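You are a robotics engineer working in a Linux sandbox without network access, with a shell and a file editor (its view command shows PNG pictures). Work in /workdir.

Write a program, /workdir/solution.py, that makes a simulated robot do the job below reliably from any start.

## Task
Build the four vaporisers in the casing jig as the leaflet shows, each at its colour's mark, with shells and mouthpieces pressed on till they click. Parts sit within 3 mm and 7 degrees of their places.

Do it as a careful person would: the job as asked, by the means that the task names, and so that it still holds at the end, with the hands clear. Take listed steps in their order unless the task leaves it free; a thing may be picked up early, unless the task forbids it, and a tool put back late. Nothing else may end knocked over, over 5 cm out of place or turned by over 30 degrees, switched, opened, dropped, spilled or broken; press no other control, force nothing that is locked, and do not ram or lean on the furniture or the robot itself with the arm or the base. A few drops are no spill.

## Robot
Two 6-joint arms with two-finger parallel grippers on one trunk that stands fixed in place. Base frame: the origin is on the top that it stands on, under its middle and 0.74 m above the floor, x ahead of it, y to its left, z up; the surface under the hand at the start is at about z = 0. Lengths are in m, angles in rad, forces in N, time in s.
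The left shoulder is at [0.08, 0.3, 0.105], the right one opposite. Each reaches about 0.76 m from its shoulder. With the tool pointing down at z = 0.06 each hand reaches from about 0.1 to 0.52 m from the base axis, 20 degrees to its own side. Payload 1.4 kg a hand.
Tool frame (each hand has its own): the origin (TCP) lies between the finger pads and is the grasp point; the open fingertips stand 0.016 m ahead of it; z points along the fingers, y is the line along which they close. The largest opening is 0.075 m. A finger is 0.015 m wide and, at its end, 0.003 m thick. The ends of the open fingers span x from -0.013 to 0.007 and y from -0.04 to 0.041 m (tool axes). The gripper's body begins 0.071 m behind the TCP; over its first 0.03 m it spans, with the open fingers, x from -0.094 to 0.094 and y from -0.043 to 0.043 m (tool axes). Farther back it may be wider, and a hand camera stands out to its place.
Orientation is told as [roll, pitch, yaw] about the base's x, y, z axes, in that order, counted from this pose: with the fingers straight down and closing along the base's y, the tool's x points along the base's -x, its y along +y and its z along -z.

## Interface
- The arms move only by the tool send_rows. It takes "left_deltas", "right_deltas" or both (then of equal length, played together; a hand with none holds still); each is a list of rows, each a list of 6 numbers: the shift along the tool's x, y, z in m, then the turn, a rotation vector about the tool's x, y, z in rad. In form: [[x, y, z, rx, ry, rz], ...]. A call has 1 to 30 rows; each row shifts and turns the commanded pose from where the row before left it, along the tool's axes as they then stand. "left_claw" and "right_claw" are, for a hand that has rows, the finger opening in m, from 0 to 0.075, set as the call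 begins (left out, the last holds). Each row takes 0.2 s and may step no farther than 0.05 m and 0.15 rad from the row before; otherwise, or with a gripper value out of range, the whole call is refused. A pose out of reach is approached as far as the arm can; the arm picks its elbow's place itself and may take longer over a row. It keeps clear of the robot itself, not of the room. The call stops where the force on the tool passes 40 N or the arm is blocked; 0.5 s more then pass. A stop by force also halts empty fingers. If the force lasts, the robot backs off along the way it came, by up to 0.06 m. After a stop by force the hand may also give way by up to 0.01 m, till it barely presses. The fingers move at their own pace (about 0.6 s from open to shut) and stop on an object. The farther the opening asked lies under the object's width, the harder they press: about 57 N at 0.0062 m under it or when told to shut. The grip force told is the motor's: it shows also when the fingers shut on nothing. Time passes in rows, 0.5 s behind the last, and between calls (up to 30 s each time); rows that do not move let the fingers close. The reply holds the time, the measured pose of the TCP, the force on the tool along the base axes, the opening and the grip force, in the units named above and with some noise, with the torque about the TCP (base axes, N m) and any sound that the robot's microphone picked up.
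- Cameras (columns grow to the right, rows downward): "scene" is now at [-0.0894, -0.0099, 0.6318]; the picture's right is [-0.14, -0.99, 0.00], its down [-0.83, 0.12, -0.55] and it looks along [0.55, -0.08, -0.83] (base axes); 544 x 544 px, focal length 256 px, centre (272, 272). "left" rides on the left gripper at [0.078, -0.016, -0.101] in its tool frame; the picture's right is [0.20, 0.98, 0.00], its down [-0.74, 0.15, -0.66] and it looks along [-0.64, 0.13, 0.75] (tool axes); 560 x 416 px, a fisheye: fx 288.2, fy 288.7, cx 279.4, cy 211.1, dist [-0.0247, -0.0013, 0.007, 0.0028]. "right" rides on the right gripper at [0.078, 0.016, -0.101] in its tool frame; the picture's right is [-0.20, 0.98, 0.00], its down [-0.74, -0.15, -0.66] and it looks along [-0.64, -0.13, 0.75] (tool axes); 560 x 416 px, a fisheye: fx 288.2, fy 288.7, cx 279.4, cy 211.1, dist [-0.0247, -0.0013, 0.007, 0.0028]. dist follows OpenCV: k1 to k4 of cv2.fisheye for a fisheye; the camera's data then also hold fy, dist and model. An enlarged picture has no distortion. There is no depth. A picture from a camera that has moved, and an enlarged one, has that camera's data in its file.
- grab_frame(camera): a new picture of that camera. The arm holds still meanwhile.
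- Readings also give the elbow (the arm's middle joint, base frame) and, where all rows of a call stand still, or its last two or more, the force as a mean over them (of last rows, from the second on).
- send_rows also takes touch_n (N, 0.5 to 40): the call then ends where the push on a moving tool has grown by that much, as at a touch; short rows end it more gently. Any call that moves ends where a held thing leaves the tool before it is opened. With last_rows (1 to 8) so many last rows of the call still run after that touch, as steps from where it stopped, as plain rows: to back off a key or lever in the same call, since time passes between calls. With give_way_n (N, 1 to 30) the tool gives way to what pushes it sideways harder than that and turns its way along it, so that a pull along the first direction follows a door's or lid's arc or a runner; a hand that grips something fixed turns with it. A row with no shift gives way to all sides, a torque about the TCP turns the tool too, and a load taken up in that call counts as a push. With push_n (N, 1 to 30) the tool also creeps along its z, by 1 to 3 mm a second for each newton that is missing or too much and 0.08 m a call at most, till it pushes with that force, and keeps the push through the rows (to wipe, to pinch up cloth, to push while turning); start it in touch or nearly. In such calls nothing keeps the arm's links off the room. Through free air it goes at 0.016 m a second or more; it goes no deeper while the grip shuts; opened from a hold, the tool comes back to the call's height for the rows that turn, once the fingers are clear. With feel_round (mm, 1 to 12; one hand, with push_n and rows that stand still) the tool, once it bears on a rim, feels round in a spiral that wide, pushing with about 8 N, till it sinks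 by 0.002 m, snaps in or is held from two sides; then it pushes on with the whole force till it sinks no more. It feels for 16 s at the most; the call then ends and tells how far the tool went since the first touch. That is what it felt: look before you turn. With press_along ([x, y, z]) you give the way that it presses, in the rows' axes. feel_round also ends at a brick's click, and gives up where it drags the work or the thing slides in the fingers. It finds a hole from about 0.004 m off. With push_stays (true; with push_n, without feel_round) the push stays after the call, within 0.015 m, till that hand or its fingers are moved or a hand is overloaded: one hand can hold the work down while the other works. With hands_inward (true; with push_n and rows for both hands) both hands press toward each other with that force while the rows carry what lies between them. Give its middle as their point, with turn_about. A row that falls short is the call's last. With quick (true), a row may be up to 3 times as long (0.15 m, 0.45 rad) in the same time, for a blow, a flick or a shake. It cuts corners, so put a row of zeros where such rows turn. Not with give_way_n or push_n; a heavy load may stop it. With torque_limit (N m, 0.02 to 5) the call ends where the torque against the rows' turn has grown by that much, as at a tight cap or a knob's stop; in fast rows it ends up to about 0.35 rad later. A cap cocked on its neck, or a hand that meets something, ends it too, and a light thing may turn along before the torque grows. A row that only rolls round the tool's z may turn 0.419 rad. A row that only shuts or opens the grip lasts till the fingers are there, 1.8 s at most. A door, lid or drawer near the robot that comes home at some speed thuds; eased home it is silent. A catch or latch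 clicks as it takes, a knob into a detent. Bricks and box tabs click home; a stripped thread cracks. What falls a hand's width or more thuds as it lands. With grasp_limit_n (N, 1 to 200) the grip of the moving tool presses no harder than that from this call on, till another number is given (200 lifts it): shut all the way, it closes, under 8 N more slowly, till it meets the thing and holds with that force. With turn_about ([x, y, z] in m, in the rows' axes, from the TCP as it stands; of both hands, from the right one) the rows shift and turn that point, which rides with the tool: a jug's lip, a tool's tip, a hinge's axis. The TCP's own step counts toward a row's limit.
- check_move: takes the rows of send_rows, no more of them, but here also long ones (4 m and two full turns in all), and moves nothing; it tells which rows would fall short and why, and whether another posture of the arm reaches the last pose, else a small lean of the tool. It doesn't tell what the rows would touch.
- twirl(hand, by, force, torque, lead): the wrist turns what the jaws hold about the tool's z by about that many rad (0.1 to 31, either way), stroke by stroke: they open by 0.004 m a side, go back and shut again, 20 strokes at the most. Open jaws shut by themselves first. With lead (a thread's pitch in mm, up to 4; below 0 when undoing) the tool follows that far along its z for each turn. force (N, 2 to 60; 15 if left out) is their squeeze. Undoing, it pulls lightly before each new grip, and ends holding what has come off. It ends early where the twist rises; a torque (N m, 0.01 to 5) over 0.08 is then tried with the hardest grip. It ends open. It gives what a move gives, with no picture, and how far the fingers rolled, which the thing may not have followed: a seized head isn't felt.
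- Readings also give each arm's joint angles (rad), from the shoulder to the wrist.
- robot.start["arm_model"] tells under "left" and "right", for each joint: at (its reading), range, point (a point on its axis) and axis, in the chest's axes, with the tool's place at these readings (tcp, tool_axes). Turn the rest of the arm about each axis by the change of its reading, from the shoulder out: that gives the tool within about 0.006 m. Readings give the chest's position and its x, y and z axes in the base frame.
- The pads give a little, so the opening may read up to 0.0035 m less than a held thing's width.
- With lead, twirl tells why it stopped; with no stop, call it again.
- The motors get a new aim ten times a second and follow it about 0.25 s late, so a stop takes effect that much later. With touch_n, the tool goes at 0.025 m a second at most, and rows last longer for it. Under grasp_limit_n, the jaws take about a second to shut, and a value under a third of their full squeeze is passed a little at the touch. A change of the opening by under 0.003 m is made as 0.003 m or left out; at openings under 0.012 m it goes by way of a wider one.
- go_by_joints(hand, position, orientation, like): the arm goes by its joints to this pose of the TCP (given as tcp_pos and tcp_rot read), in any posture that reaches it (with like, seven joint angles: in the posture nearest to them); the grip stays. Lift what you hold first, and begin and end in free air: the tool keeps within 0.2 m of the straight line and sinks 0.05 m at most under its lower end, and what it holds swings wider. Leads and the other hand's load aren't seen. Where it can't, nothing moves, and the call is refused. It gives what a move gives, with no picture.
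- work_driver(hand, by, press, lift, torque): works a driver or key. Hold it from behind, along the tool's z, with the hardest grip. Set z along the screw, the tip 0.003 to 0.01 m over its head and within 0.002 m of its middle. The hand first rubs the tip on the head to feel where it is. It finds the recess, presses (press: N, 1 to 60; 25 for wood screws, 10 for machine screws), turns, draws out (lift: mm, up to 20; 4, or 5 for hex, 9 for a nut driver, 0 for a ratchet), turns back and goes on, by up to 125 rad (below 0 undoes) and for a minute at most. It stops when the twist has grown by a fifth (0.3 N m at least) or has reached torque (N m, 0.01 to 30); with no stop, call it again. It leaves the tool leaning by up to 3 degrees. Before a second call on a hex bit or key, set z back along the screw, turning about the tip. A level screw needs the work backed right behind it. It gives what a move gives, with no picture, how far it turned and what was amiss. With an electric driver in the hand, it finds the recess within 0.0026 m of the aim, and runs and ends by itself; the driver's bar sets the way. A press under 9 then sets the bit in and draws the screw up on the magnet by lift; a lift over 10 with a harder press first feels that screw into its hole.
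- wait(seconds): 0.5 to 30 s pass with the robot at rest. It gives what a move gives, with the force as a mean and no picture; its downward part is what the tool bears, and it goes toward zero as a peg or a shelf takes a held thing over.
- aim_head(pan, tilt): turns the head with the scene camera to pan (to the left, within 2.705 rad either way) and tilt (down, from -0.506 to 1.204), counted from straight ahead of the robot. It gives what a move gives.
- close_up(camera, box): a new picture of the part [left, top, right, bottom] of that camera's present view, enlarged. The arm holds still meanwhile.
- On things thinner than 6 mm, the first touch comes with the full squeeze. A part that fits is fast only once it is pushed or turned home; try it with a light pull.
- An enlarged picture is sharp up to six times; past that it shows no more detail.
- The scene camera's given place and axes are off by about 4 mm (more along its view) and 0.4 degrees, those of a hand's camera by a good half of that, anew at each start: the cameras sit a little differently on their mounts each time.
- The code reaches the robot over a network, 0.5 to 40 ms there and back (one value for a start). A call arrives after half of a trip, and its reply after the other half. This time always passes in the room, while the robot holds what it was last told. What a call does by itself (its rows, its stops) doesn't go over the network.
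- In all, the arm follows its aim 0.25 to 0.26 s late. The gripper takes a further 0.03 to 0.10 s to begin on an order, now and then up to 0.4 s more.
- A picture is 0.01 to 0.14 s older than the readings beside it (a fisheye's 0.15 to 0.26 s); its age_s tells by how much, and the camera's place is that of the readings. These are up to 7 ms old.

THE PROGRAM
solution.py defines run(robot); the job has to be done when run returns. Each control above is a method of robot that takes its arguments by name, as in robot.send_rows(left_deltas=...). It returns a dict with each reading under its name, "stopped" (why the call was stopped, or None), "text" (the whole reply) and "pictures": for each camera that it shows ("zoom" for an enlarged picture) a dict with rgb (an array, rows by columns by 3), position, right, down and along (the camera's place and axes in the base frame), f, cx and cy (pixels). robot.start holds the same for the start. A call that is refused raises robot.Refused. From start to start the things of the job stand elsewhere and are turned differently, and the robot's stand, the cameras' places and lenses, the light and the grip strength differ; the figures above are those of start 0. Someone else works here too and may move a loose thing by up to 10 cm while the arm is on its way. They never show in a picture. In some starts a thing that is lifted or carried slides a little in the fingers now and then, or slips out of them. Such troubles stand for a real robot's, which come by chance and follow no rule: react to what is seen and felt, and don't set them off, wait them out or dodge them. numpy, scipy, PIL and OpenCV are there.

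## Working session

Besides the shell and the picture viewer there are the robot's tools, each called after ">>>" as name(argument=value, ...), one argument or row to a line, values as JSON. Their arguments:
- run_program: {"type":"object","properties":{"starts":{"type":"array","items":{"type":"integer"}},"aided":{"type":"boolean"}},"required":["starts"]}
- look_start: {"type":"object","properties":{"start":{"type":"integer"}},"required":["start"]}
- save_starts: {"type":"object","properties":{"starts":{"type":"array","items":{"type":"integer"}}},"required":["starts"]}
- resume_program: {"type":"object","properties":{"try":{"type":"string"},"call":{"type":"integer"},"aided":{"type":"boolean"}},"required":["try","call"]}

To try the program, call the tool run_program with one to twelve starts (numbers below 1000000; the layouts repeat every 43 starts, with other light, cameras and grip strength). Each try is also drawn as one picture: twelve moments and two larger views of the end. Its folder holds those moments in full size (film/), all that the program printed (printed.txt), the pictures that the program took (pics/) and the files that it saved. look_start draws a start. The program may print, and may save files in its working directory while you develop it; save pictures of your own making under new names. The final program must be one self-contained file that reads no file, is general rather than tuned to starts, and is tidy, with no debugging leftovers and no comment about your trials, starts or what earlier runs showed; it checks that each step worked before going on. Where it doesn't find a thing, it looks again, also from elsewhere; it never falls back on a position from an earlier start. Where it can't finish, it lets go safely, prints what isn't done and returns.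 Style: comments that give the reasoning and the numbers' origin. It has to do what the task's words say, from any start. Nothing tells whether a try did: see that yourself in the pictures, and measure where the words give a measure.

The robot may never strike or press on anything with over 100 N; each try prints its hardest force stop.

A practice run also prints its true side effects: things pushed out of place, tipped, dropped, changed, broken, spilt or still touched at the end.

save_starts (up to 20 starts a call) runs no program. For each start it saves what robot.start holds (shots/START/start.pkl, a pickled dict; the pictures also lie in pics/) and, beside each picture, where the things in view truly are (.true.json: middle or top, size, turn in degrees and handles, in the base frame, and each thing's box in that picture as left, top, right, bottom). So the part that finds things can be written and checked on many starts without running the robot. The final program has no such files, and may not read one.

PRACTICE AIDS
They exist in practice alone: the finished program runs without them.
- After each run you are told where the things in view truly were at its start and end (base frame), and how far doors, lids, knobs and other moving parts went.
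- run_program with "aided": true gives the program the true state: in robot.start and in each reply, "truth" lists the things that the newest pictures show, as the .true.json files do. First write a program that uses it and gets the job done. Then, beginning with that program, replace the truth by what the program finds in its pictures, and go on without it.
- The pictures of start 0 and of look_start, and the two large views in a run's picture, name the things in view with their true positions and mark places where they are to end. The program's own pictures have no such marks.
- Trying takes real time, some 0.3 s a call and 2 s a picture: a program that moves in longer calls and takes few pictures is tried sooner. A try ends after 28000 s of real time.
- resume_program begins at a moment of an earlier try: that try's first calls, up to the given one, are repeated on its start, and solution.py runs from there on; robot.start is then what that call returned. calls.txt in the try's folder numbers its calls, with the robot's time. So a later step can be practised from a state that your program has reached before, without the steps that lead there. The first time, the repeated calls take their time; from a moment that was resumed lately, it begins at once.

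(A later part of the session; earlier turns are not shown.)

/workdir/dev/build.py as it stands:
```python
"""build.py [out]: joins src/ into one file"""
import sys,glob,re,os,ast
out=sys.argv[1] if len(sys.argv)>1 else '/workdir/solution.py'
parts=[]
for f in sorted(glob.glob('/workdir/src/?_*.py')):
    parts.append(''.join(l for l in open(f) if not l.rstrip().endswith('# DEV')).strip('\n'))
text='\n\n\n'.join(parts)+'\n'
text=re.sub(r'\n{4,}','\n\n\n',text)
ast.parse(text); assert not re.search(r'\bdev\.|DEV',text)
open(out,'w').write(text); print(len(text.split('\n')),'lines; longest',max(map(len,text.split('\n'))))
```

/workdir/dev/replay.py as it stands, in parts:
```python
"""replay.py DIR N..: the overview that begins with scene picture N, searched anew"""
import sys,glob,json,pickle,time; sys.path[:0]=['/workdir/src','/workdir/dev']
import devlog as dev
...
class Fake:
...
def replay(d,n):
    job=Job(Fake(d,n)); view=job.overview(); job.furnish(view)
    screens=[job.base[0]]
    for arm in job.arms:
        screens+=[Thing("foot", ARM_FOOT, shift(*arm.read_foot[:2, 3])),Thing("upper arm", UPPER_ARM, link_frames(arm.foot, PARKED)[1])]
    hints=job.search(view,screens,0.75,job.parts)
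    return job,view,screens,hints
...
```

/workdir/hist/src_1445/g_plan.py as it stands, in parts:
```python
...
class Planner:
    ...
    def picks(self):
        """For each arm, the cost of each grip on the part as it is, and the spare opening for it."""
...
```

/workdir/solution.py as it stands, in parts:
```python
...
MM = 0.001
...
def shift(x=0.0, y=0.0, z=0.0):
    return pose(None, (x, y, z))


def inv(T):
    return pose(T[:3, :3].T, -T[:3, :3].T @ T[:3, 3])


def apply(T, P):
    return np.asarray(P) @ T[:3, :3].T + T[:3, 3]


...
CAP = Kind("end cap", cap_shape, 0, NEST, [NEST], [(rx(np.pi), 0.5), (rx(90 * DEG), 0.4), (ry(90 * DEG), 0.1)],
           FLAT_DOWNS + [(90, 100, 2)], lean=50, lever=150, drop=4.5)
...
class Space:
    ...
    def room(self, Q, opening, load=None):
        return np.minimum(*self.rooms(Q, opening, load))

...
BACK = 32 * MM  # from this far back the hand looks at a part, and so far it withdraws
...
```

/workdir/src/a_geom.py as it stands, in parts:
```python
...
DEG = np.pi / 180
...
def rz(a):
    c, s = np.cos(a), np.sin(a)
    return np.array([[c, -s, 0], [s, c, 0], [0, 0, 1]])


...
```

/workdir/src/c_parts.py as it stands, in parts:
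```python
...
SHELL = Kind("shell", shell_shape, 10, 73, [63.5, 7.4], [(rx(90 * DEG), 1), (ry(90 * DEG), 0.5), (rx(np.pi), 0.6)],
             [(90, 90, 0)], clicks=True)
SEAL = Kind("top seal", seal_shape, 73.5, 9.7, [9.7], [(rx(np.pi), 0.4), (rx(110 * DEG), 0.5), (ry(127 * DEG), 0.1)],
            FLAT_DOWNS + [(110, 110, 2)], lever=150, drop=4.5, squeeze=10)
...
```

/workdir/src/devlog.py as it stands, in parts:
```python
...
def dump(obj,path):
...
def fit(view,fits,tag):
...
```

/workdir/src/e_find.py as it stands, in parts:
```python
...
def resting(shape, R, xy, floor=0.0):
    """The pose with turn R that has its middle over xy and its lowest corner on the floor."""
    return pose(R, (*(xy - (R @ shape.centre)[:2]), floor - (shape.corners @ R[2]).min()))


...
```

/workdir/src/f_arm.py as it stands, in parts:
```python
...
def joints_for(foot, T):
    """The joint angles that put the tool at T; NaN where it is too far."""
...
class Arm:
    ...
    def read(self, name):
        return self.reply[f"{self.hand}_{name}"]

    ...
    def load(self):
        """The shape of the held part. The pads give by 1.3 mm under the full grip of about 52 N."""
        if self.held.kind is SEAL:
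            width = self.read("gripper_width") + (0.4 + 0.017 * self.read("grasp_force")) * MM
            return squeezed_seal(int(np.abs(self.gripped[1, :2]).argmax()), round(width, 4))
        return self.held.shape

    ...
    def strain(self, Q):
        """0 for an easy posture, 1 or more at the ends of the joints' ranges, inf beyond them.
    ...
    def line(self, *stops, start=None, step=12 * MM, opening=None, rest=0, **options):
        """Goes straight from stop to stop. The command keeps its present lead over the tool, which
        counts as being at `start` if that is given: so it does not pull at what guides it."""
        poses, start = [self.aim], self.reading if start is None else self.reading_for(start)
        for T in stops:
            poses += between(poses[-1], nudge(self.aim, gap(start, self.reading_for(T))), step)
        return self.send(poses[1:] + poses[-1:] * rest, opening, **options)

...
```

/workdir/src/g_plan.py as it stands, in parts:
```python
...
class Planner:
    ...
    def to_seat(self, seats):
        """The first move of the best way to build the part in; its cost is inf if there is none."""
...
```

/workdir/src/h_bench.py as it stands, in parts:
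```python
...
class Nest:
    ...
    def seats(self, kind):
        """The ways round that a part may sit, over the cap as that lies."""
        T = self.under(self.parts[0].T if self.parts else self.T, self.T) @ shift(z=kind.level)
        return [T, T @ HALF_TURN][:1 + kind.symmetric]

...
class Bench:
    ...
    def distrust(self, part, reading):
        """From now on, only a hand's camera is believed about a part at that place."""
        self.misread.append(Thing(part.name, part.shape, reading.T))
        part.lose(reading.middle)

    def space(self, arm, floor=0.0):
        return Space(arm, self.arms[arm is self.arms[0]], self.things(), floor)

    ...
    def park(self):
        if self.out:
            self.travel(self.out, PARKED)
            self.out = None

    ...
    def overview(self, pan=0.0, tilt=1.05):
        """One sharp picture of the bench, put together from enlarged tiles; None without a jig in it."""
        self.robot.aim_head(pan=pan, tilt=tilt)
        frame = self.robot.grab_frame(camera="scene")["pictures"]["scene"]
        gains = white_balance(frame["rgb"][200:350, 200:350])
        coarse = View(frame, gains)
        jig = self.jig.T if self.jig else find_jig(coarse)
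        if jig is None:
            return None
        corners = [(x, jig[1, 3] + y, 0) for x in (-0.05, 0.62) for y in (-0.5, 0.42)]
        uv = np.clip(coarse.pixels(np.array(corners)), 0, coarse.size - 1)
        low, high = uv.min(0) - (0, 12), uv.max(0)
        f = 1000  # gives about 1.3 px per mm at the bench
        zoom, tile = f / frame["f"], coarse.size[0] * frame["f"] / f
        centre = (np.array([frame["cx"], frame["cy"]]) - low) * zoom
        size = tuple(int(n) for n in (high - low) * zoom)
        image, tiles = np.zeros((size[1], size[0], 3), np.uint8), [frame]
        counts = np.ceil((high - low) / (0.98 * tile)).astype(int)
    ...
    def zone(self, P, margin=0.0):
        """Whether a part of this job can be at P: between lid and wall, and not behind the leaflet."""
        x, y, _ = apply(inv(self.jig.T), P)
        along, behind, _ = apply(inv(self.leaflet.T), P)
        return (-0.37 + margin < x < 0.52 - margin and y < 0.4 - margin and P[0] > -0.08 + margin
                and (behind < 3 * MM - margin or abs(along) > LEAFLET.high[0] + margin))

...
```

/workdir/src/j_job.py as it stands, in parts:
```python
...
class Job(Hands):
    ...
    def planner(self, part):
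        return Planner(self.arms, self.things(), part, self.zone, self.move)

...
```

View /tmp/m.png

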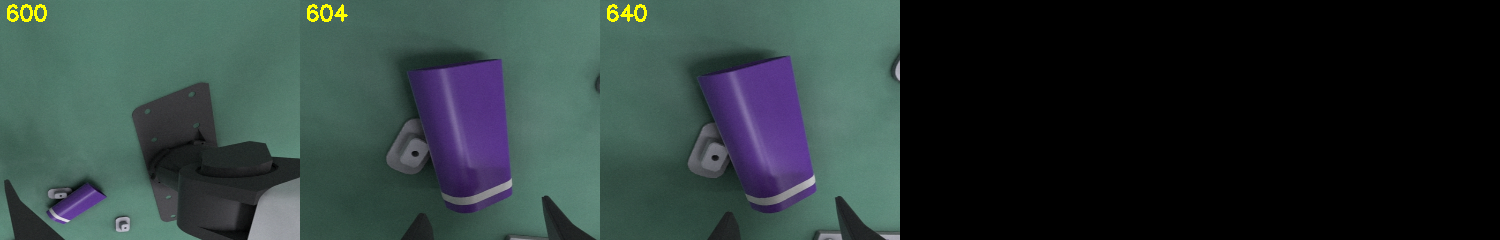

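```bash
cd /workdir; sed -n 1,104p src/i_hands.py; sed -n 167,190p src/i_hands.py
```

```text
from h_bench import *  # DEV


# ---------------------------------------------------------------------------
# Handling: taking a part, setting it down, and building it in.
# ---------------------------------------------------------------------------
# Where a part that catches on an edge is tried next, in mm along and across the camera's
# view. Along it the pictures tell least.
PECKS = np.array([(0, 0), (0, 0), (1.2, 0), (-1.2, 0), (0, 0.9), (0, -0.9), (2.3, 0), (-2.3, 0),
                  (1.2, 1.2), (-1.2, -1.2), (1.2, -1.2), (-1.2, 1.2)]) * MM


class Hands(Bench):
    # -- Loose parts ------------------------------------------------------------

    def fit_loose(self, arm, part, margin):
        view = arm.look(apply(part.T, part.shape.corners), margin)
        T, others = part.T, self.near(part.middle, part)
        if not part.kind.symmetric:
            marks = [facing(view, part, arm.find(view, part.shape, way, part.doubt, others, trust=np.inf),
                            others + arm.screens()) for way in (T, T @ HALF_TURN)]
            dev.say("   facing %.2f %.2f" % tuple(marks))  # DEV
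            T = T @ HALF_TURN if marks[1] > marks[0] + 0.03 else T
        fit = arm.find(view, part.shape, T, part.doubt, others, trust=0.75)
        if part.kind is SHELL and band_wrong(view, part, fit.world, others + arm.screens()):
            T = fit.world @ shift(z=LENGTH * MM) @ pose(rx(np.pi))
            fit = arm.find(view, part.shape, T, part.doubt, others, trust=np.inf)
        dev.fit(view, fit, part.name)  # DEV
        dev.say("   sharp %.2f surprise %.1f" % (fit.sharpness, fit.surprise), dev.six(gap(T, fit.world)))  # DEV
        return fit

    def sight(self, arm, part, margin=16 * MM, least=0.45):
        """Finds where this arm will meet a loose part. One that lies as was thought mostly has a support
        of 0.75 or more; otherwise it is sought all round that place, in any pose. If nothing better
        turns up, the `least` will do: white on white, half of an outline is not to be seen."""
        believed = Thing(part.name, part.shape, part.T)
        fit = self.fit_loose(arm, part, margin)
        if fit.support < 0.75:
            view = arm.look(apply(part.T, part.shape.corners), 70 * MM)
            for askew in (False, True):
                part.lose(believed.middle)
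                self.search(view, self.robot_screens() + arm.screens(), norm(believed.middle - view.C[:3, 3]), [part], askew)
                dev.scene(view, [part], self.parts)  # DEV
                if part.T is not None:
                    fit = max(fit, self.fit_loose(arm, part, margin), key=lambda f: f.sharpness)
                if fit.support > 0.75:
                    break
        if fit.support < least:
            self.distrust(part, believed)
            raise Trouble(f"the {part.name} is not where it was seen")
        part.T, part.doubt = fit.world, fit.doubt + spread(1, 0.5)

    # -- The part in the hand ---------------------------------------------------

    def feel_load(self, arm, view, others):
        """Measures how the held part sits in the fingers; True if it is seen there.

        It can slide down between them, and swing a little about the line that they close along. But
        it seldom does, while glossy sides and a white ground often make a wrong pose fit fairly well:
        so the pose that it had is given up only for one that fits clearly better.
        """
        M, back = inv(arm.mount), inv(view.C)
        others = [(t.shape, back @ t.T) for t in others] + [(arm.screens()[0].shape, M)]
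        pinch, R = TIP / 2 * UP, turn6(M[:3, :3])
        down = np.r_[-arm.tool[2, :3] * [1, 0, 1], 0, 0, 0]

        def fit_from(start, T, shifts, turns, slide, slack):
            lever = np.eye(6)
            lever[:3, 3:] = -skew(T[:3, 3] - pinch)
            prior = lever @ spread(shifts, turns) @ lever.T + np.outer(down, down) * slide ** 2
            return Fit(view, arm.load, M @ T, R @ prior @ R.T, others, slack, M @ start)

        def swung(degrees):
            return shift(*pinch) @ pose(ry(degrees * DEG)) @ shift(*-pinch) @ arm.in_hand

        # Each fit is tied to the grip, since errors along the line of sight would add up from fit to fit.
        tries = ((1 * MM,) if arm.seen_well else (1 * MM, 2 * MM, 5 * MM))
        fit = max((fit_from(arm.in_hand, arm.gripped, [1, 0.5, 1], [1, 2, 1], MM, slack) for slack in tries),
                  key=lambda f: f.evidence)
        if fit.support < 0.8:
            starts = [nudge(arm.in_hand, down * by * MM) for by in (0, 2, 4, 8)] + [swung(a) for a in (-7, 7)]
            moved = max((fit_from(T, arm.in_hand, [1.5, 0.5, 1.5], [1, 5, 1], 5 * MM, slack)
                         for T in starts for slack in (2 * MM, 6 * MM)[:1 + (T is starts[0])]), key=lambda f: f.evidence)
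            dev.say("   still %.2f %.2f %.0f moved %.2f %.2f %.0f" % (fit.support, fit.sharpness, fit.evidence, moved.support, moved.sharpness, moved.evidence), dev.six(gap(fit.T, moved.T)))  # DEV
            if moved.support > 0.6 and moved.evidence > fit.evidence + 0.15 * max(fit.count, 100):
                fit, arm.gripped, arm.seen_well = moved, arm.mount @ moved.T, 0.0
        dev.say("   in hand", dev.six(gap(arm.gripped, arm.mount @ fit.T)), "step", dev.six(gap(arm.in_hand, arm.mount @ fit.T)), "sharp %.2f" % fit.sharpness)  # DEV
        view.load_fit = fit  # DEV
        seen = fit.support > (0.35 if arm.seen_well else 0.5)
        if seen and fit.sharpness > arm.seen_well - 0.12:
            arm.in_hand, arm.seen_well = arm.mount @ fit.T, max(arm.seen_well, fit.sharpness)
        return seen

    def check_load(self, arm):
        view = arm.look(apply(arm.carried, arm.load.corners), 14 * MM)
        seen = self.feel_load(arm, view, self.near(arm.tool[:3, 3]))
        dev.fit(view, view.load_fit, "held")  # DEV
        return seen

    @staticmethod
    def shifted(move, times=1):
        """Whether the part has moved in the fingers by more than the move's clearances allow for."""
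        return not move.begun and not within(move.G, inv(move.arm.in_hand), TIP * UP, times * 4 * MM, times * 6)

        arm.ease()
        self.let_go(move)
        part.T, part.doubt = move.rest, spread([2.5, 2.5, 0.7], [1, 1, 4])
        part.carries += 1
        self.sight(arm, part, 25 * MM, 0.35)

    def abandon(self, arm):
        """The last resort: lowers the held part onto whatever is under it, and opens the hand."""
        part = arm.held
        low = min(apply(arm.carried, arm.load.corners)[:, 2].min(), arm.tool[2, 3])
        arm.line(shift(z=-low - 5 * MM) @ arm.tool, step=5 * MM, touch_n=8)
        arm.held = None
        part.lose(arm.carried[:3, 3])
        arm.stay(opening=arm.read("gripper_width") + 12 * MM)
        arm.line(shift(z=LIFT) @ arm.tool @ shift(z=-BACK), step=8 * MM, rest=1)

    # -- Parts in the jig -------------------------------------------------------

    def view_nest(self, arm, nest, points):
        """A picture with the jig in it, which tells where the camera truly is. Returns it with the
        move from true poses to the poses that this arm has to go to for them."""
        view = arm.look(np.vstack([points, nest.T[:3, 3]]), 42 * MM)
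        fit = arm.find(view, JIG, self.jig.T, np.zeros((6, 6)), self.things(self.jig))
        view.jig_fit = fit  # DEV
```

```bash
cd /workdir; export OMP_NUM_THREADS=1; python3 - <<'EOF'
import cv2,glob,numpy as np
fs=sorted(glob.glob('runs/040_start39/pics/*.png'),key=lambda f:int(f.split('/')[-1].split('_')[0]))
n=lambda f:int(f.split('/')[-1].split('_')[0])
import json
sel=[f for f in fs if json.load(open(f[:-3]+'json'))['position'][2]<0.55 and (335<=n(f)<=420 or 560<=n(f)<=660)]
ims=[]
for f in sel[:56]:
    im=cv2.resize(cv2.imread(f),(200,160)); cv2.putText(im,str(n(f)),(5,20),0,0.6,(0,255,255),2); ims.append(im)
while len(ims)%8: ims.append(ims[0]*0)
cv2.imwrite('/tmp/m.png',np.vstack([np.hstack(ims[i:i+8]) for i in range(0,len(ims),8)]))
EOF
cat > /tmp/p39.py <<'EOF'
import sys; sys.path[:0]=['/workdir/dev']
from replay import *
job,view,screens,hints=replay('runs/040_start39',421)
pickle.dump([(p.name,p.T) for p in job.parts],open('/tmp/p39.pkl','wb'))
sh=[p for p in job.parts if p.name=='purple shell'][0]
for p in job.parts:
    if p.T is not None: print(p.name,p.middle)
seal=[p for p in job.parts if p.kind is SEAL and p.T is None][0]
nest=job.nests[3]
def go(tag):
    t=time.time(); pl=job.planner(sh); print(tag,'pick',[ (a.hand,c.min(),np.isfinite(c).sum()) for a,(c,_) in pl.picks.items()],pl.cornered)
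    m=pl.to_seat(nest.seats(SHELL)); print('  to seat',m.cost,time.time()-t)
go('no seal')
seal.T=resting(seal.shape,rz(-17*DEG),np.array([0.204,-0.315]))
go('with seal')
pl=job.planner(seal); print('seal pick',[ (a.hand,c.min(),np.isfinite(c).sum()) for a,(c,_) in pl.picks.items()])
EOF
timeout 100 python3 /tmp/p39.py
```

```text
core [ 0.308 -0.016  0.046]
core [ 0.306 -0.14   0.046]
core [ 0.307 -0.202  0.046]
red shell [0.469 0.071 0.012]
yellow shell [ 0.312 -0.079  0.043]
blue shell [0.355 0.014 0.012]
purple shell [ 0.195 -0.291  0.013]
top seal [ 0.468 -0.073  0.007]
top seal [ 0.23  -0.214  0.007]
top seal [ 0.146 -0.218  0.007]
red mouthpiece [ 0.374 -0.349  0.01 ]
yellow mouthpiece [ 0.494 -0.442  0.01 ]
blue mouthpiece [ 0.404 -0.291  0.016]
purple mouthpiece [ 0.289 -0.454  0.01 ]
no seal pick [('left', np.float64(inf), np.int64(0)), ('right', np.float64(0.7549744838788842), np.int64(8))] False
  to seat 6.0708065181770365 3.128223180770874
with seal pick [('left', np.float64(inf), np.int64(0)), ('right', np.float64(0.7963877506761396), np.int64(4))] False
  to seat 6.112219784974291 3.5106735229492188
seal pick [('left', np.float64(inf), np.int64(0)), ('right', np.float64(4.059143586589638), np.int64(31))]
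```

View /tmp/m.png

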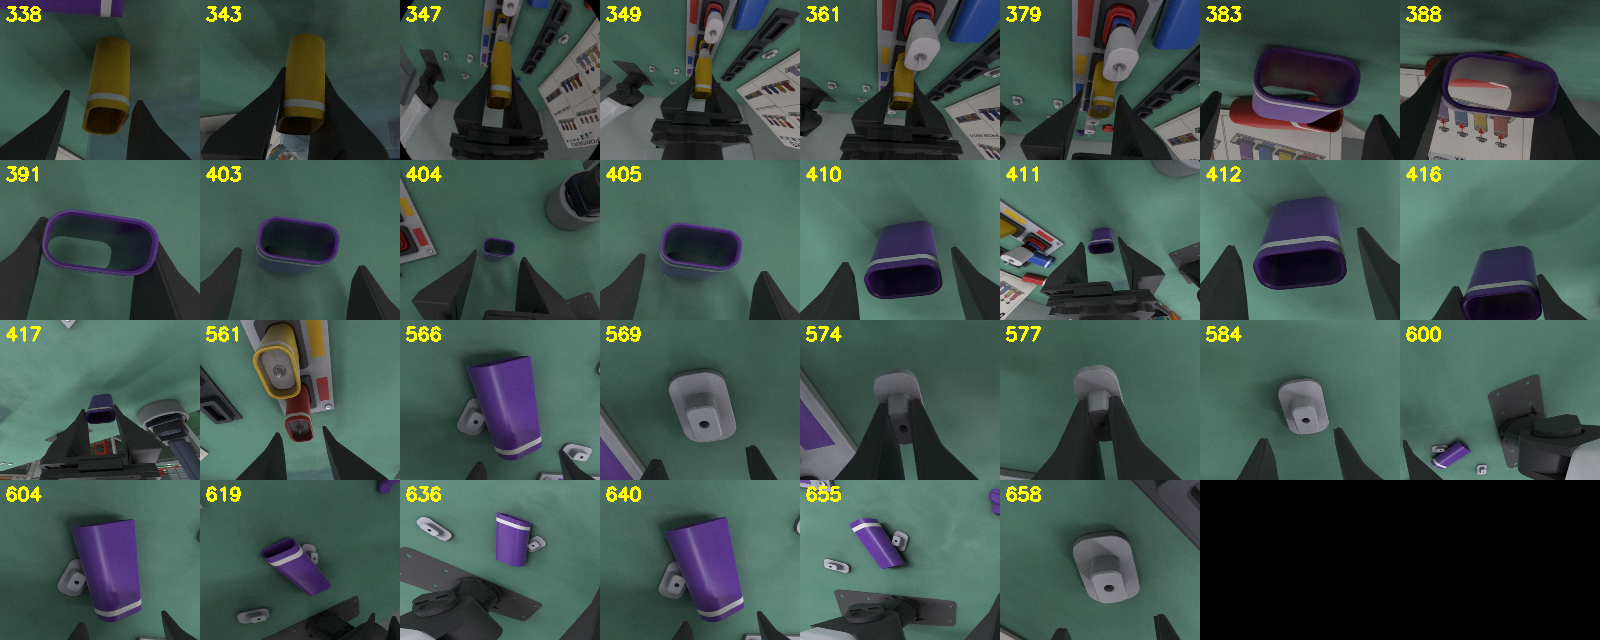

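```bash
cd /workdir; export OMP_NUM_THREADS=1 OPENBLAS_NUM_THREADS=1; cp solution.py hist/solution_040.py; python3 - <<'EOF'
def sub(f,a,b):
    p=f'/workdir/src/{f}.py'; t=open(p).read(); assert t.count(a)==1,(f,a,t.count(a)); open(p,'w').write(t.replace(a,b))
sub('h_bench','''        """Whether a part of this job can be at P: between lid and wall, and not behind the leaflet."""
        x, y, _ = apply(inv(self.jig.T), P)
        along, behind, _ = apply(inv(self.leaflet.T), P)
        return (-0.37 + margin < x''','''        """Whether a part of this job can be at P: between the next station and the wall, and not behind
        the leaflet. That station begins at its leaflet's edge; only its lid, 200 mm long, comes nearer."""
        x, y, _ = apply(inv(self.jig.T), P)
        along, behind, _ = apply(inv(self.leaflet.T), P)
        left = -0.37 if margin or -0.06 < y < 0.15 else -0.42
        return (left + margin < x''')
sub('h_bench','for y in (-0.5, 0.42)]','for y in (-0.5, 0.45)]')
sub('i_hands','''        if fit.support < least:
            self.distrust(part, believed)
            raise''','''        if fit.support < least:
            part.T = believed.T  # till the hand is away, whatever is there must still be kept clear of
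            try:
                self.back_off(arm)
                self.park()
            finally:
                self.distrust(part, believed)
            raise''')
sub('i_hands','''    def sight(self, arm, part,''','''    def back_off(self, arm):
        """Draws the fingers straight back, if there is room: a thing that was misjudged may stand between them."""
        stops = np.array([arm.tool @ shift(z=-share * BACK) for share in (0.5, 1)])
        Q = joints_for(arm.foot, stops)
        if np.isfinite(arm.strain(Q)).all() and self.space(arm).room(Q, arm.opening).min() > 5 * MM:
            arm.line(stops[-1], step=8 * MM, rest=1)

    def sight(self, arm, part,''')
EOF
grep -n "def line" -A22 src/f_arm.py; grep -n "def strain" -A12 src/f_arm.py; grep -n "def lose" -A8 src/*.py
cat > /tmp/p40.py <<'EOF'
import sys; sys.path[:0]=['/workdir/dev']
from replay import *
import h_bench
# the saved tiles were taken for the narrower overview: serve as many as there are, then repeat the last
old=Fake.close_up
def close_up(s,**k):
    if 'zoom' in s.files[0] and json.load(open(s.files[0][:-3]+'json'))['position'][2]>0.6: s.last=old(s,**k)
    return s.last
Fake.close_up=close_up
for st in (40,449):
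    n=int(sorted(glob.glob(f'runs/040_start{st}/pics/0*_scene.png'))[1].split('/')[-1][:3])
    job,view,screens,hints=replay(f'runs/040_start{st}',n)
    print(st,'missing',[p.name for p in job.parts if p.T is None],'hints',[h[:2] for h in hints],'leftmost',sorted((round(apply(inv(job.jig.T),p.middle)[0],3),p.name) for p in job.parts if p.T is not None)[:2],flush=True)
    if st==40:
        cap=[p for p in job.parts if p.name=='blue end cap'][0]; print(cap.T is not None and cap.middle)
        if cap.T is not None:
            m=job.planner(cap).to_seat(job.nests[2].seats(CAP)); print('cost',m.cost,m.arm and m.arm.hand,m.rest is not None,flush=True)
        a=job.arms[0]; a.line=lambda *x,**k: print('line',k); job.back_off(a)
EOF
timeout 70 python3 /tmp/p40.py
```

```text
283:    def line(self, *stops, start=None, step=12 * MM, opening=None, rest=0, **options):
284-        """Goes straight from stop to stop. The command keeps its present lead over the tool, which
285-        counts as being at `start` if that is given: so it does not pull at what guides it."""
286-        poses, start = [self.aim], self.reading if start is None else self.reading_for(start)
287-        for T in stops:
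288-            poses += between(poses[-1], nudge(self.aim, gap(start, self.reading_for(T))), step)
289-        return self.send(poses[1:] + poses[-1:] * rest, opening, **options)
290-
291-    def bear(self, point, newtons):
292-        """Presses down harder on a point by so much, without pushing it sideways.
293-
294-        Each joint is a spring, so its command has to lead by its torque over its stiffness.
295-        """
296-        Q = joints_for(self.read_foot, self.reading)
297-        torques = -newtons * levers(link_frames(self.foot, self.posture), point)[:, 2]
298-        lead = gap(self.reading, link_frames(self.read_foot, Q + torques / self.STIFFNESS)[-1])
299-        poses = between(self.aim, nudge(self.aim, lead), 2 * MM)
300-        return self.send(poses + poses[-1:])
301-
302-    def ease(self):
303-        """Takes the push off: the command goes back to the lead that it had in free air."""
304-        return self.send(between(self.aim, nudge(self.reading, self.free_lead), 4 * MM))
305-
191:    def strain(self, Q):
192-        """0 for an easy posture, 1 or more at the ends of the joints' ranges, inf beyond them.
193-        With elbow and wrist folded tight, or with the arm right across the front of the pole, there
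194-        is little room to mend a mishap."""
195-        near = (0.5 * ramp(Q[..., 2] + Q[..., 3], 3.35, 3.8) + ramp(-self.side * Q[..., 0], 1.3, 1.65)
196-                + 2 * ramp(-self.from_barred(Q), -0.08, -0.02))
197-        Q = (Q - self.errors[6:12]) * [-self.side, 1, 1, 1, 1, 1]
198-        spare = np.minimum(Q - LOWEST, HIGHEST - Q).min(-1)
199-        return np.where(spare > 0, ramp(-spare, -0.25, 0) ** 2 + near, np.inf)
200-
201-    def listen(self, reply):
202-        """Notes a click in any reply: a part that is nearly home may take as the fingers close or open."""
203-        if self.work and re.search(r"\bsnap\b", reply["text"]):
src/c_parts.py:184:    def lose(self, where=None):
src/c_parts.py-185-        self.last_seen, self.T, self.unseen = self.middle if where is None else where, None, 1.0
src/c_parts.py-186-
src/c_parts.py-187-
src/c_parts.py-188-def new_parts():
src/c_parts.py-189-    return [Part(kind, colour) for kind in STEPS for colour in COLOURS]
40 missing ['blue end cap', 'purple end cap'] hints [array([0.471, 0.365]), array([0.114, 0.094])] leftmost [(np.float64(-0.31), 'purple shell'), (np.float64(-0.259), 'yellow shell')]
False
449 missing [] hints [] leftmost [(np.float64(-0.295), 'red end cap'), (np.float64(-0.289), 'yellow shell')]
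```

```bash
cd /workdir; export OMP_NUM_THREADS=1 OPENBLAS_NUM_THREADS=1; sed -i 's/for st in (40,449)/for st in (40,)/; s/        if cap.T is not None:/        cap.T=resting(cap.shape,rz(129*DEG),np.array([0.474,0.376]))\n        if 1:/' /tmp/p40.py; timeout 60 python3 /tmp/p40.py; python3 dev/build.py; python3 -c "import ast;ast.parse(open('solution.py').read())"; diff hist/solution_040.py solution.py; ls runs | sed 's/.*start//' | sort -n | uniq | tr '\n' ' '
```

```text
40 missing ['blue end cap', 'purple end cap'] hints [array([0.471, 0.365]), array([0.114, 0.094])] leftmost [(np.float64(-0.31), 'purple shell'), (np.float64(-0.259), 'yellow shell')]
False
cost 2.20600059175376 left False
2795 lines; longest 130
2032c2032
<         corners = [(x, jig[1, 3] + y, 0) for x in (-0.05, 0.62) for y in (-0.5, 0.42)]
---
>         corners = [(x, jig[1, 3] + y, 0) for x in (-0.05, 0.62) for y in (-0.5, 0.45)]
2079c2079,2080
<         """Whether a part of this job can be at P: between lid and wall, and not behind the leaflet."""
---
>         """Whether a part of this job can be at P: between the next station and the wall, and not behind
>         the leaflet. That station begins at its leaflet's edge; only its lid, 200 mm long, comes nearer."""
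2082c2083,2084
<         return (-0.37 + margin < x < 0.52 - margin and y < 0.4 - margin and P[0] > -0.08 + margin
---
>         left = -0.37 if margin or -0.06 < y < 0.15 else -0.42
>         return (left + margin < x < 0.52 - margin and y < 0.4 - margin and P[0] > -0.08 + margin
2252a2255,2261
>     def back_off(self, arm):
>         """Draws the fingers straight back, if there is room: a thing that was misjudged may stand between them."""
>         stops = np.array([arm.tool @ shift(z=-share * BACK) for share in (0.5, 1)])
>         Q = joints_for(arm.foot, stops)
>         if np.isfinite(arm.strain(Q)).all() and self.space(arm).room(Q, arm.opening).min() > 5 * MM:
>             arm.line(stops[-1], step=8 * MM, rest=1)
> 
2269c2278,2283
<             self.distrust(part, believed)
---
>             part.T = believed.T  # till the hand is away, whatever is there must still be kept clear of
>             try:
>                 self.back_off(arm)
>                 self.park()
>             finally:
>                 self.distrust(part, believed)
0 1 2 3 4 5 6 7 8 9 10 11 12 13 14 15 16 17 18 19 20 21 22 23 24 25 26 27 28 29 30 31 32 33 34 35 36 37 38 39 40 41 42 43 44 45 46 47 48 49 50 51 52 53 54 55 56 57 58 59 61 62 66 68 72 73 74 75 77 80 89 92 94 97 100 103 106 109 111 112 118 121 215 216 217 219 220 222 231 236 237 239 242 248 259 265 274 279 282 290 325 401 410 423 437 449 
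```

>>> run_program(
  starts=[470,469,466,481],
)

```text
start 470: the program ran to its end; ended at 1378 s after 1151 calls; force stops 0; side effects: none; picture: runs/041_start470/film.png
truly, at the start (base frame, m): red end cap middle [0.474, 0.128, 0.009], turned 128.0 degrees; padded core middle [0.377, -0.085, 0.04], turned 23.0 degrees; top seal middle [0.213, -0.204, 0.007], turned 166.0 degrees; yellow end cap middle [0.172, -0.063, 0.009], turned 1.0 degrees; padded core middle [0.153, -0.012, 0.04], turned 21.0 degrees; top seal middle [0.389, -0.358, 0.007], turned 142.0 degrees; blue end cap middle [0.475, 0.378, 0.009], turned 129.0 degrees; padded core middle [0.207, -0.128, 0.04], turned -179.0 degrees; top seal middle [0.216, 0.028, 0.007], turned 87.0 degrees; purple end cap middle [0.118, 0.098, 0.009], turned 166.0 degrees; padded core middle [0.35, 0.165, 0.04], turned -62.0 degrees; top seal middle [0.271, -0.348, 0.007], turned 77.0 degrees; red shell middle [0.365, 0.23, 0.037], turned -126.0 degrees; red mouthpiece middle [0.473, -0.173, 0.01], turned -142.0 degrees; yellow shell middle [0.254, 0.25, 0.012], turned -111.0 degrees; yellow mouthpiece middle [0.285, -0.26, 0.015], turned -75.0 degrees
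truly, at the end (base frame, m): red end cap middle [0.303, 0.083, 0.015], turned 91.0 degrees; padded core middle [0.303, -0.103, 0.049], turned -90.0 degrees; top seal middle [0.303, -0.103, 0.087], turned -91.0 degrees; yellow end cap middle [0.303, 0.021, 0.015], turned -91.0 degrees; padded core middle [0.303, 0.021, 0.049], turned -91.0 degrees; top seal middle [0.303, 0.021, 0.087], turned -91.0 degrees; blue end cap middle [0.303, -0.041, 0.015], turned -90.0 degrees; padded core middle [0.304, -0.042, 0.049], turned -90.0 degrees; top seal middle [0.303, 0.083, 0.087], turned 91.0 degrees; purple end cap middle [0.303, -0.103, 0.015], turned -90.0 degrees; padded core middle [0.303, 0.083, 0.049], turned -90.0 degrees; top seal middle [0.304, -0.041, 0.087], turned -91.0 degrees; red shell middle [0.303, 0.083, 0.053], turned -89.0 degrees; red mouthpiece middle [0.303, 0.083, 0.1], turned -89.0 degrees; yellow shell middle [0.303, 0.021, 0.053], turned -91.0 degrees; yellow mouthpiece middle [0.303, 0.021, 0.1], turned 88.0 degrees
Looking again: the blue end cap is not where it was seen.
Looking again: the blue end cap is not where it was seen.
Looking again: the blue end cap is not where it was seen.
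Looking again: the blue end cap is not where it was seen.
Looking again: the blue end cap is not where it was seen.
Looking again: the blue end cap is not where it was seen.
Looking again: the left arm stopped on its way: it leans on something.
All four vaporisers are built.

start 469: the program ran to its end; ended at 1087 s after 882 calls; force stops 0; side effects: none; picture: runs/041_start469/film.png
truly, at the start (base frame, m): red end cap middle [0.3, 0.106, 0.009], turned -47.0 degrees; padded core middle [0.205, -0.021, 0.04], turned -169.0 degrees; top seal middle [0.144, -0.219, 0.007], turned -102.0 degrees; yellow end cap middle [0.159, 0.086, 0.009], turned -124.0 degrees; padded core middle [0.312, -0.241, 0.046], turned -29.0 degrees; top seal middle [0.228, -0.215, 0.007], turned 83.0 degrees; blue end cap middle [0.201, -0.123, 0.009], turned 2.0 degrees; padded core middle [0.447, -0.346, 0.04], turned 75.0 degrees; top seal middle [0.466, -0.074, 0.007], turned 62.0 degrees; purple end cap middle [0.292, 0.197, 0.009], turned -157.0 degrees; padded core middle [0.128, -0.139, 0.04], turned -56.0 degrees; top seal middle [0.204, -0.315, 0.007], turned -17.0 degrees; red shell middle [0.468, 0.07, 0.012], turned -156.0 degrees; red mouthpiece middle [0.373, -0.351, 0.01], turned 178.0 degrees; yellow shell middle [0.385, 0.181, 0.037], turned -124.0 degrees; yellow mouthpiece middle [0.494, -0.444, 0.01], turned 142.0 degrees
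truly, at the end (base frame, m): padded core middle [0.304, -0.017, 0.049], turned -90.0 degrees; top seal middle [0.303, -0.203, 0.087], turned -89.0 degrees; yellow end cap middle [0.303, -0.079, 0.015], turned -90.0 degrees; padded core middle [0.304, -0.204, 0.049], turned -90.0 degrees; top seal middle [0.303, -0.079, 0.087], turned 90.0 degrees; blue end cap middle [0.303, -0.141, 0.015], turned 89.0 degrees; padded core middle [0.303, -0.079, 0.049], turned -90.0 degrees; top seal middle [0.304, -0.017, 0.087], turned 89.0 degrees; padded core middle [0.303, -0.141, 0.049], turned -91.0 degrees; red shell middle [0.303, -0.017, 0.053], turned -91.0 degrees; red mouthpiece middle [0.303, -0.017, 0.1], turned 87.0 degrees; yellow shell middle [0.303, -0.079, 0.053], turned 90.0 degrees; yellow mouthpiece middle [0.303, -0.079, 0.1], turned 90.0 degrees; blue shell middle [0.303, -0.141, 0.053], turned -91.0 degrees; blue mouthpiece middle [0.303, -0.141, 0.1], turned 89.0 degrees; purple shell middle [0.303, -0.203, 0.053], turned -90.0 degrees
Looking again: the yellow end cap is not where it was seen.
All four vaporisers are built.

start 466: the program ran to its end; ended at 1201 s after 947 calls; force stops 0; side effects: none; picture: runs/041_start466/film.png
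truly, at the start (base frame, m): red end cap middle [0.346, 0.371, 0.009], turned 122.0 degrees; padded core middle [0.351, 0.091, 0.04], turned 32.0 degrees; top seal middle [0.217, -0.141, 0.007], turned 94.0 degrees; yellow end cap middle [0.47, 0.328, 0.009], turned -26.0 degrees; padded core middle [0.447, 0.41, 0.04], turned 61.0 degrees; top seal middle [0.291, -0.222, 0.007], turned -35.0 degrees; padded core middle [0.208, 0.191, 0.009], turned 96.0 degrees; top seal middle [0.168, -0.03, 0.007], turned -103.0 degrees; purple end cap middle [0.123, 0.146, 0.009], turned -91.0 degrees; padded core middle [0.469, 0.011, 0.04], turned 110.0 degrees; top seal middle [0.226, -0.003, 0.007], turned 84.0 degrees; red shell middle [0.478, 0.214, 0.037], turned -87.0 degrees; red mouthpiece middle [0.479, -0.071, 0.01], turned 80.0 degrees; yellow shell middle [0.271, 0.297, 0.012], turned -11.0 degrees; yellow mouthpiece middle [0.477, -0.145, 0.01], turned -8.0 degrees; blue shell middle [0.367, 0.271, 0.037], turned -82.0 degrees
truly, at the end (base frame, m): red end cap middle [0.303, 0.183, 0.015], turned 90.0 degrees; padded core middle [0.303, 0.183, 0.049], turned -89.0 degrees; top seal middle [0.303, 0.121, 0.087], turned 91.0 degrees; yellow end cap middle [0.303, 0.121, 0.015], turned -89.0 degrees; padded core middle [0.303, -0.003, 0.049], turned -88.0 degrees; top seal middle [0.304, 0.06, 0.087], turned -90.0 degrees; purple end cap middle [0.303, -0.003, 0.015], turned -89.0 degrees; padded core middle [0.304, 0.06, 0.049], turned -90.0 degrees; top seal middle [0.303, 0.183, 0.087], turned 90.0 degrees; red shell middle [0.303, 0.183, 0.053], turned -89.0 degrees; red mouthpiece middle [0.303, 0.183, 0.1], turned -89.0 degrees; yellow shell middle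 [0.303, 0.121, 0.053], turned 91.0 degrees; yellow mouthpiece middle [0.303, 0.121, 0.1], turned -88.0 degrees; blue shell middle [0.303, 0.059, 0.053], turned -90.0 degrees; blue mouthpiece middle [0.303, 0.059, 0.1], turned -91.0 degrees; purple shell middle [0.303, -0.003, 0.053], turned -88.0 degrees
Looking again: the fingers did not get hold of the blue end cap.
All four vaporisers are built.

start 481: the program ran to its end; ended at 1338 s after 1105 calls; force stops 0; side effects: none; picture: runs/041_start481/film.png
truly, at the start (base frame, m): red end cap middle [0.183, 0.168, 0.009], turned -37.0 degrees; padded core middle [0.136, 0.035, 0.04], turned 28.0 degrees; top seal middle [0.263, -0.283, 0.007], turned -50.0 degrees; yellow end cap middle [0.359, -0.16, 0.009], turned 169.0 degrees; padded core middle [0.156, 0.093, 0.04], turned -23.0 degrees; top seal middle [0.149, -0.024, 0.007], turned 51.0 degrees; blue end cap middle [0.285, 0.171, 0.009], turned -14.0 degrees; padded core middle [0.244, 0.081, 0.04], turned 99.0 degrees; top seal middle [0.355, 0.069, 0.007], turned 180.0 degrees; purple end cap middle [0.145, -0.081, 0.009], turned -39.0 degrees; padded core middle [0.078, -0.159, 0.04], turned 126.0 degrees; top seal middle [0.132, -0.132, 0.007], turned -16.0 degrees; red shell middle [0.36, 0.126, 0.037], turned -74.0 degrees; red mouthpiece middle [0.444, -0.234, 0.01], turned -162.0 degrees; yellow shell middle [0.276, 0.239, 0.037], turned -85.0 degrees; yellow mouthpiece middle [0.422, -0.401, 0.01], turned -174.0 degrees
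truly, at the end (base frame, m): red end cap middle [0.303, 0.083, 0.015], turned -89.0 degrees; padded core middle [0.303, -0.103, 0.049], turned -90.0 degrees; top seal middle [0.303, 0.022, 0.087], turned 89.0 degrees; yellow end cap middle [0.303, 0.021, 0.015], turned -90.0 degrees; padded core middle [0.303, 0.083, 0.049], turned -89.0 degrees; top seal middle [0.303, -0.041, 0.087], turned 88.0 degrees; blue end cap middle [0.303, -0.041, 0.015], turned -92.0 degrees; padded core middle [0.303, -0.041, 0.049], turned -93.0 degrees; top seal middle [0.303, 0.083, 0.087], turned 92.0 degrees; purple end cap middle [0.303, -0.103, 0.015], turned 90.0 degrees; top seal middle [0.304, -0.104, 0.087], turned 88.0 degrees; red shell middle [0.303, 0.083, 0.053], turned -89.0 degrees; red mouthpiece middle [0.303, 0.083, 0.1], turned -88.0 degrees; yellow shell middle [0.303, 0.021, 0.053], turned -90.0 degrees; yellow mouthpiece middle [0.303, 0.021, 0.1], turned 90.0 degrees; blue shell middle [0.303, -0.041, 0.053], turned -92.0 degrees
Looking again: the core slipped out of the left hand.
Looking again: the blue shell slipped out of the left hand.
Looking again: the purple shell slipped out of the left hand.
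All four vaporisers are built.
```

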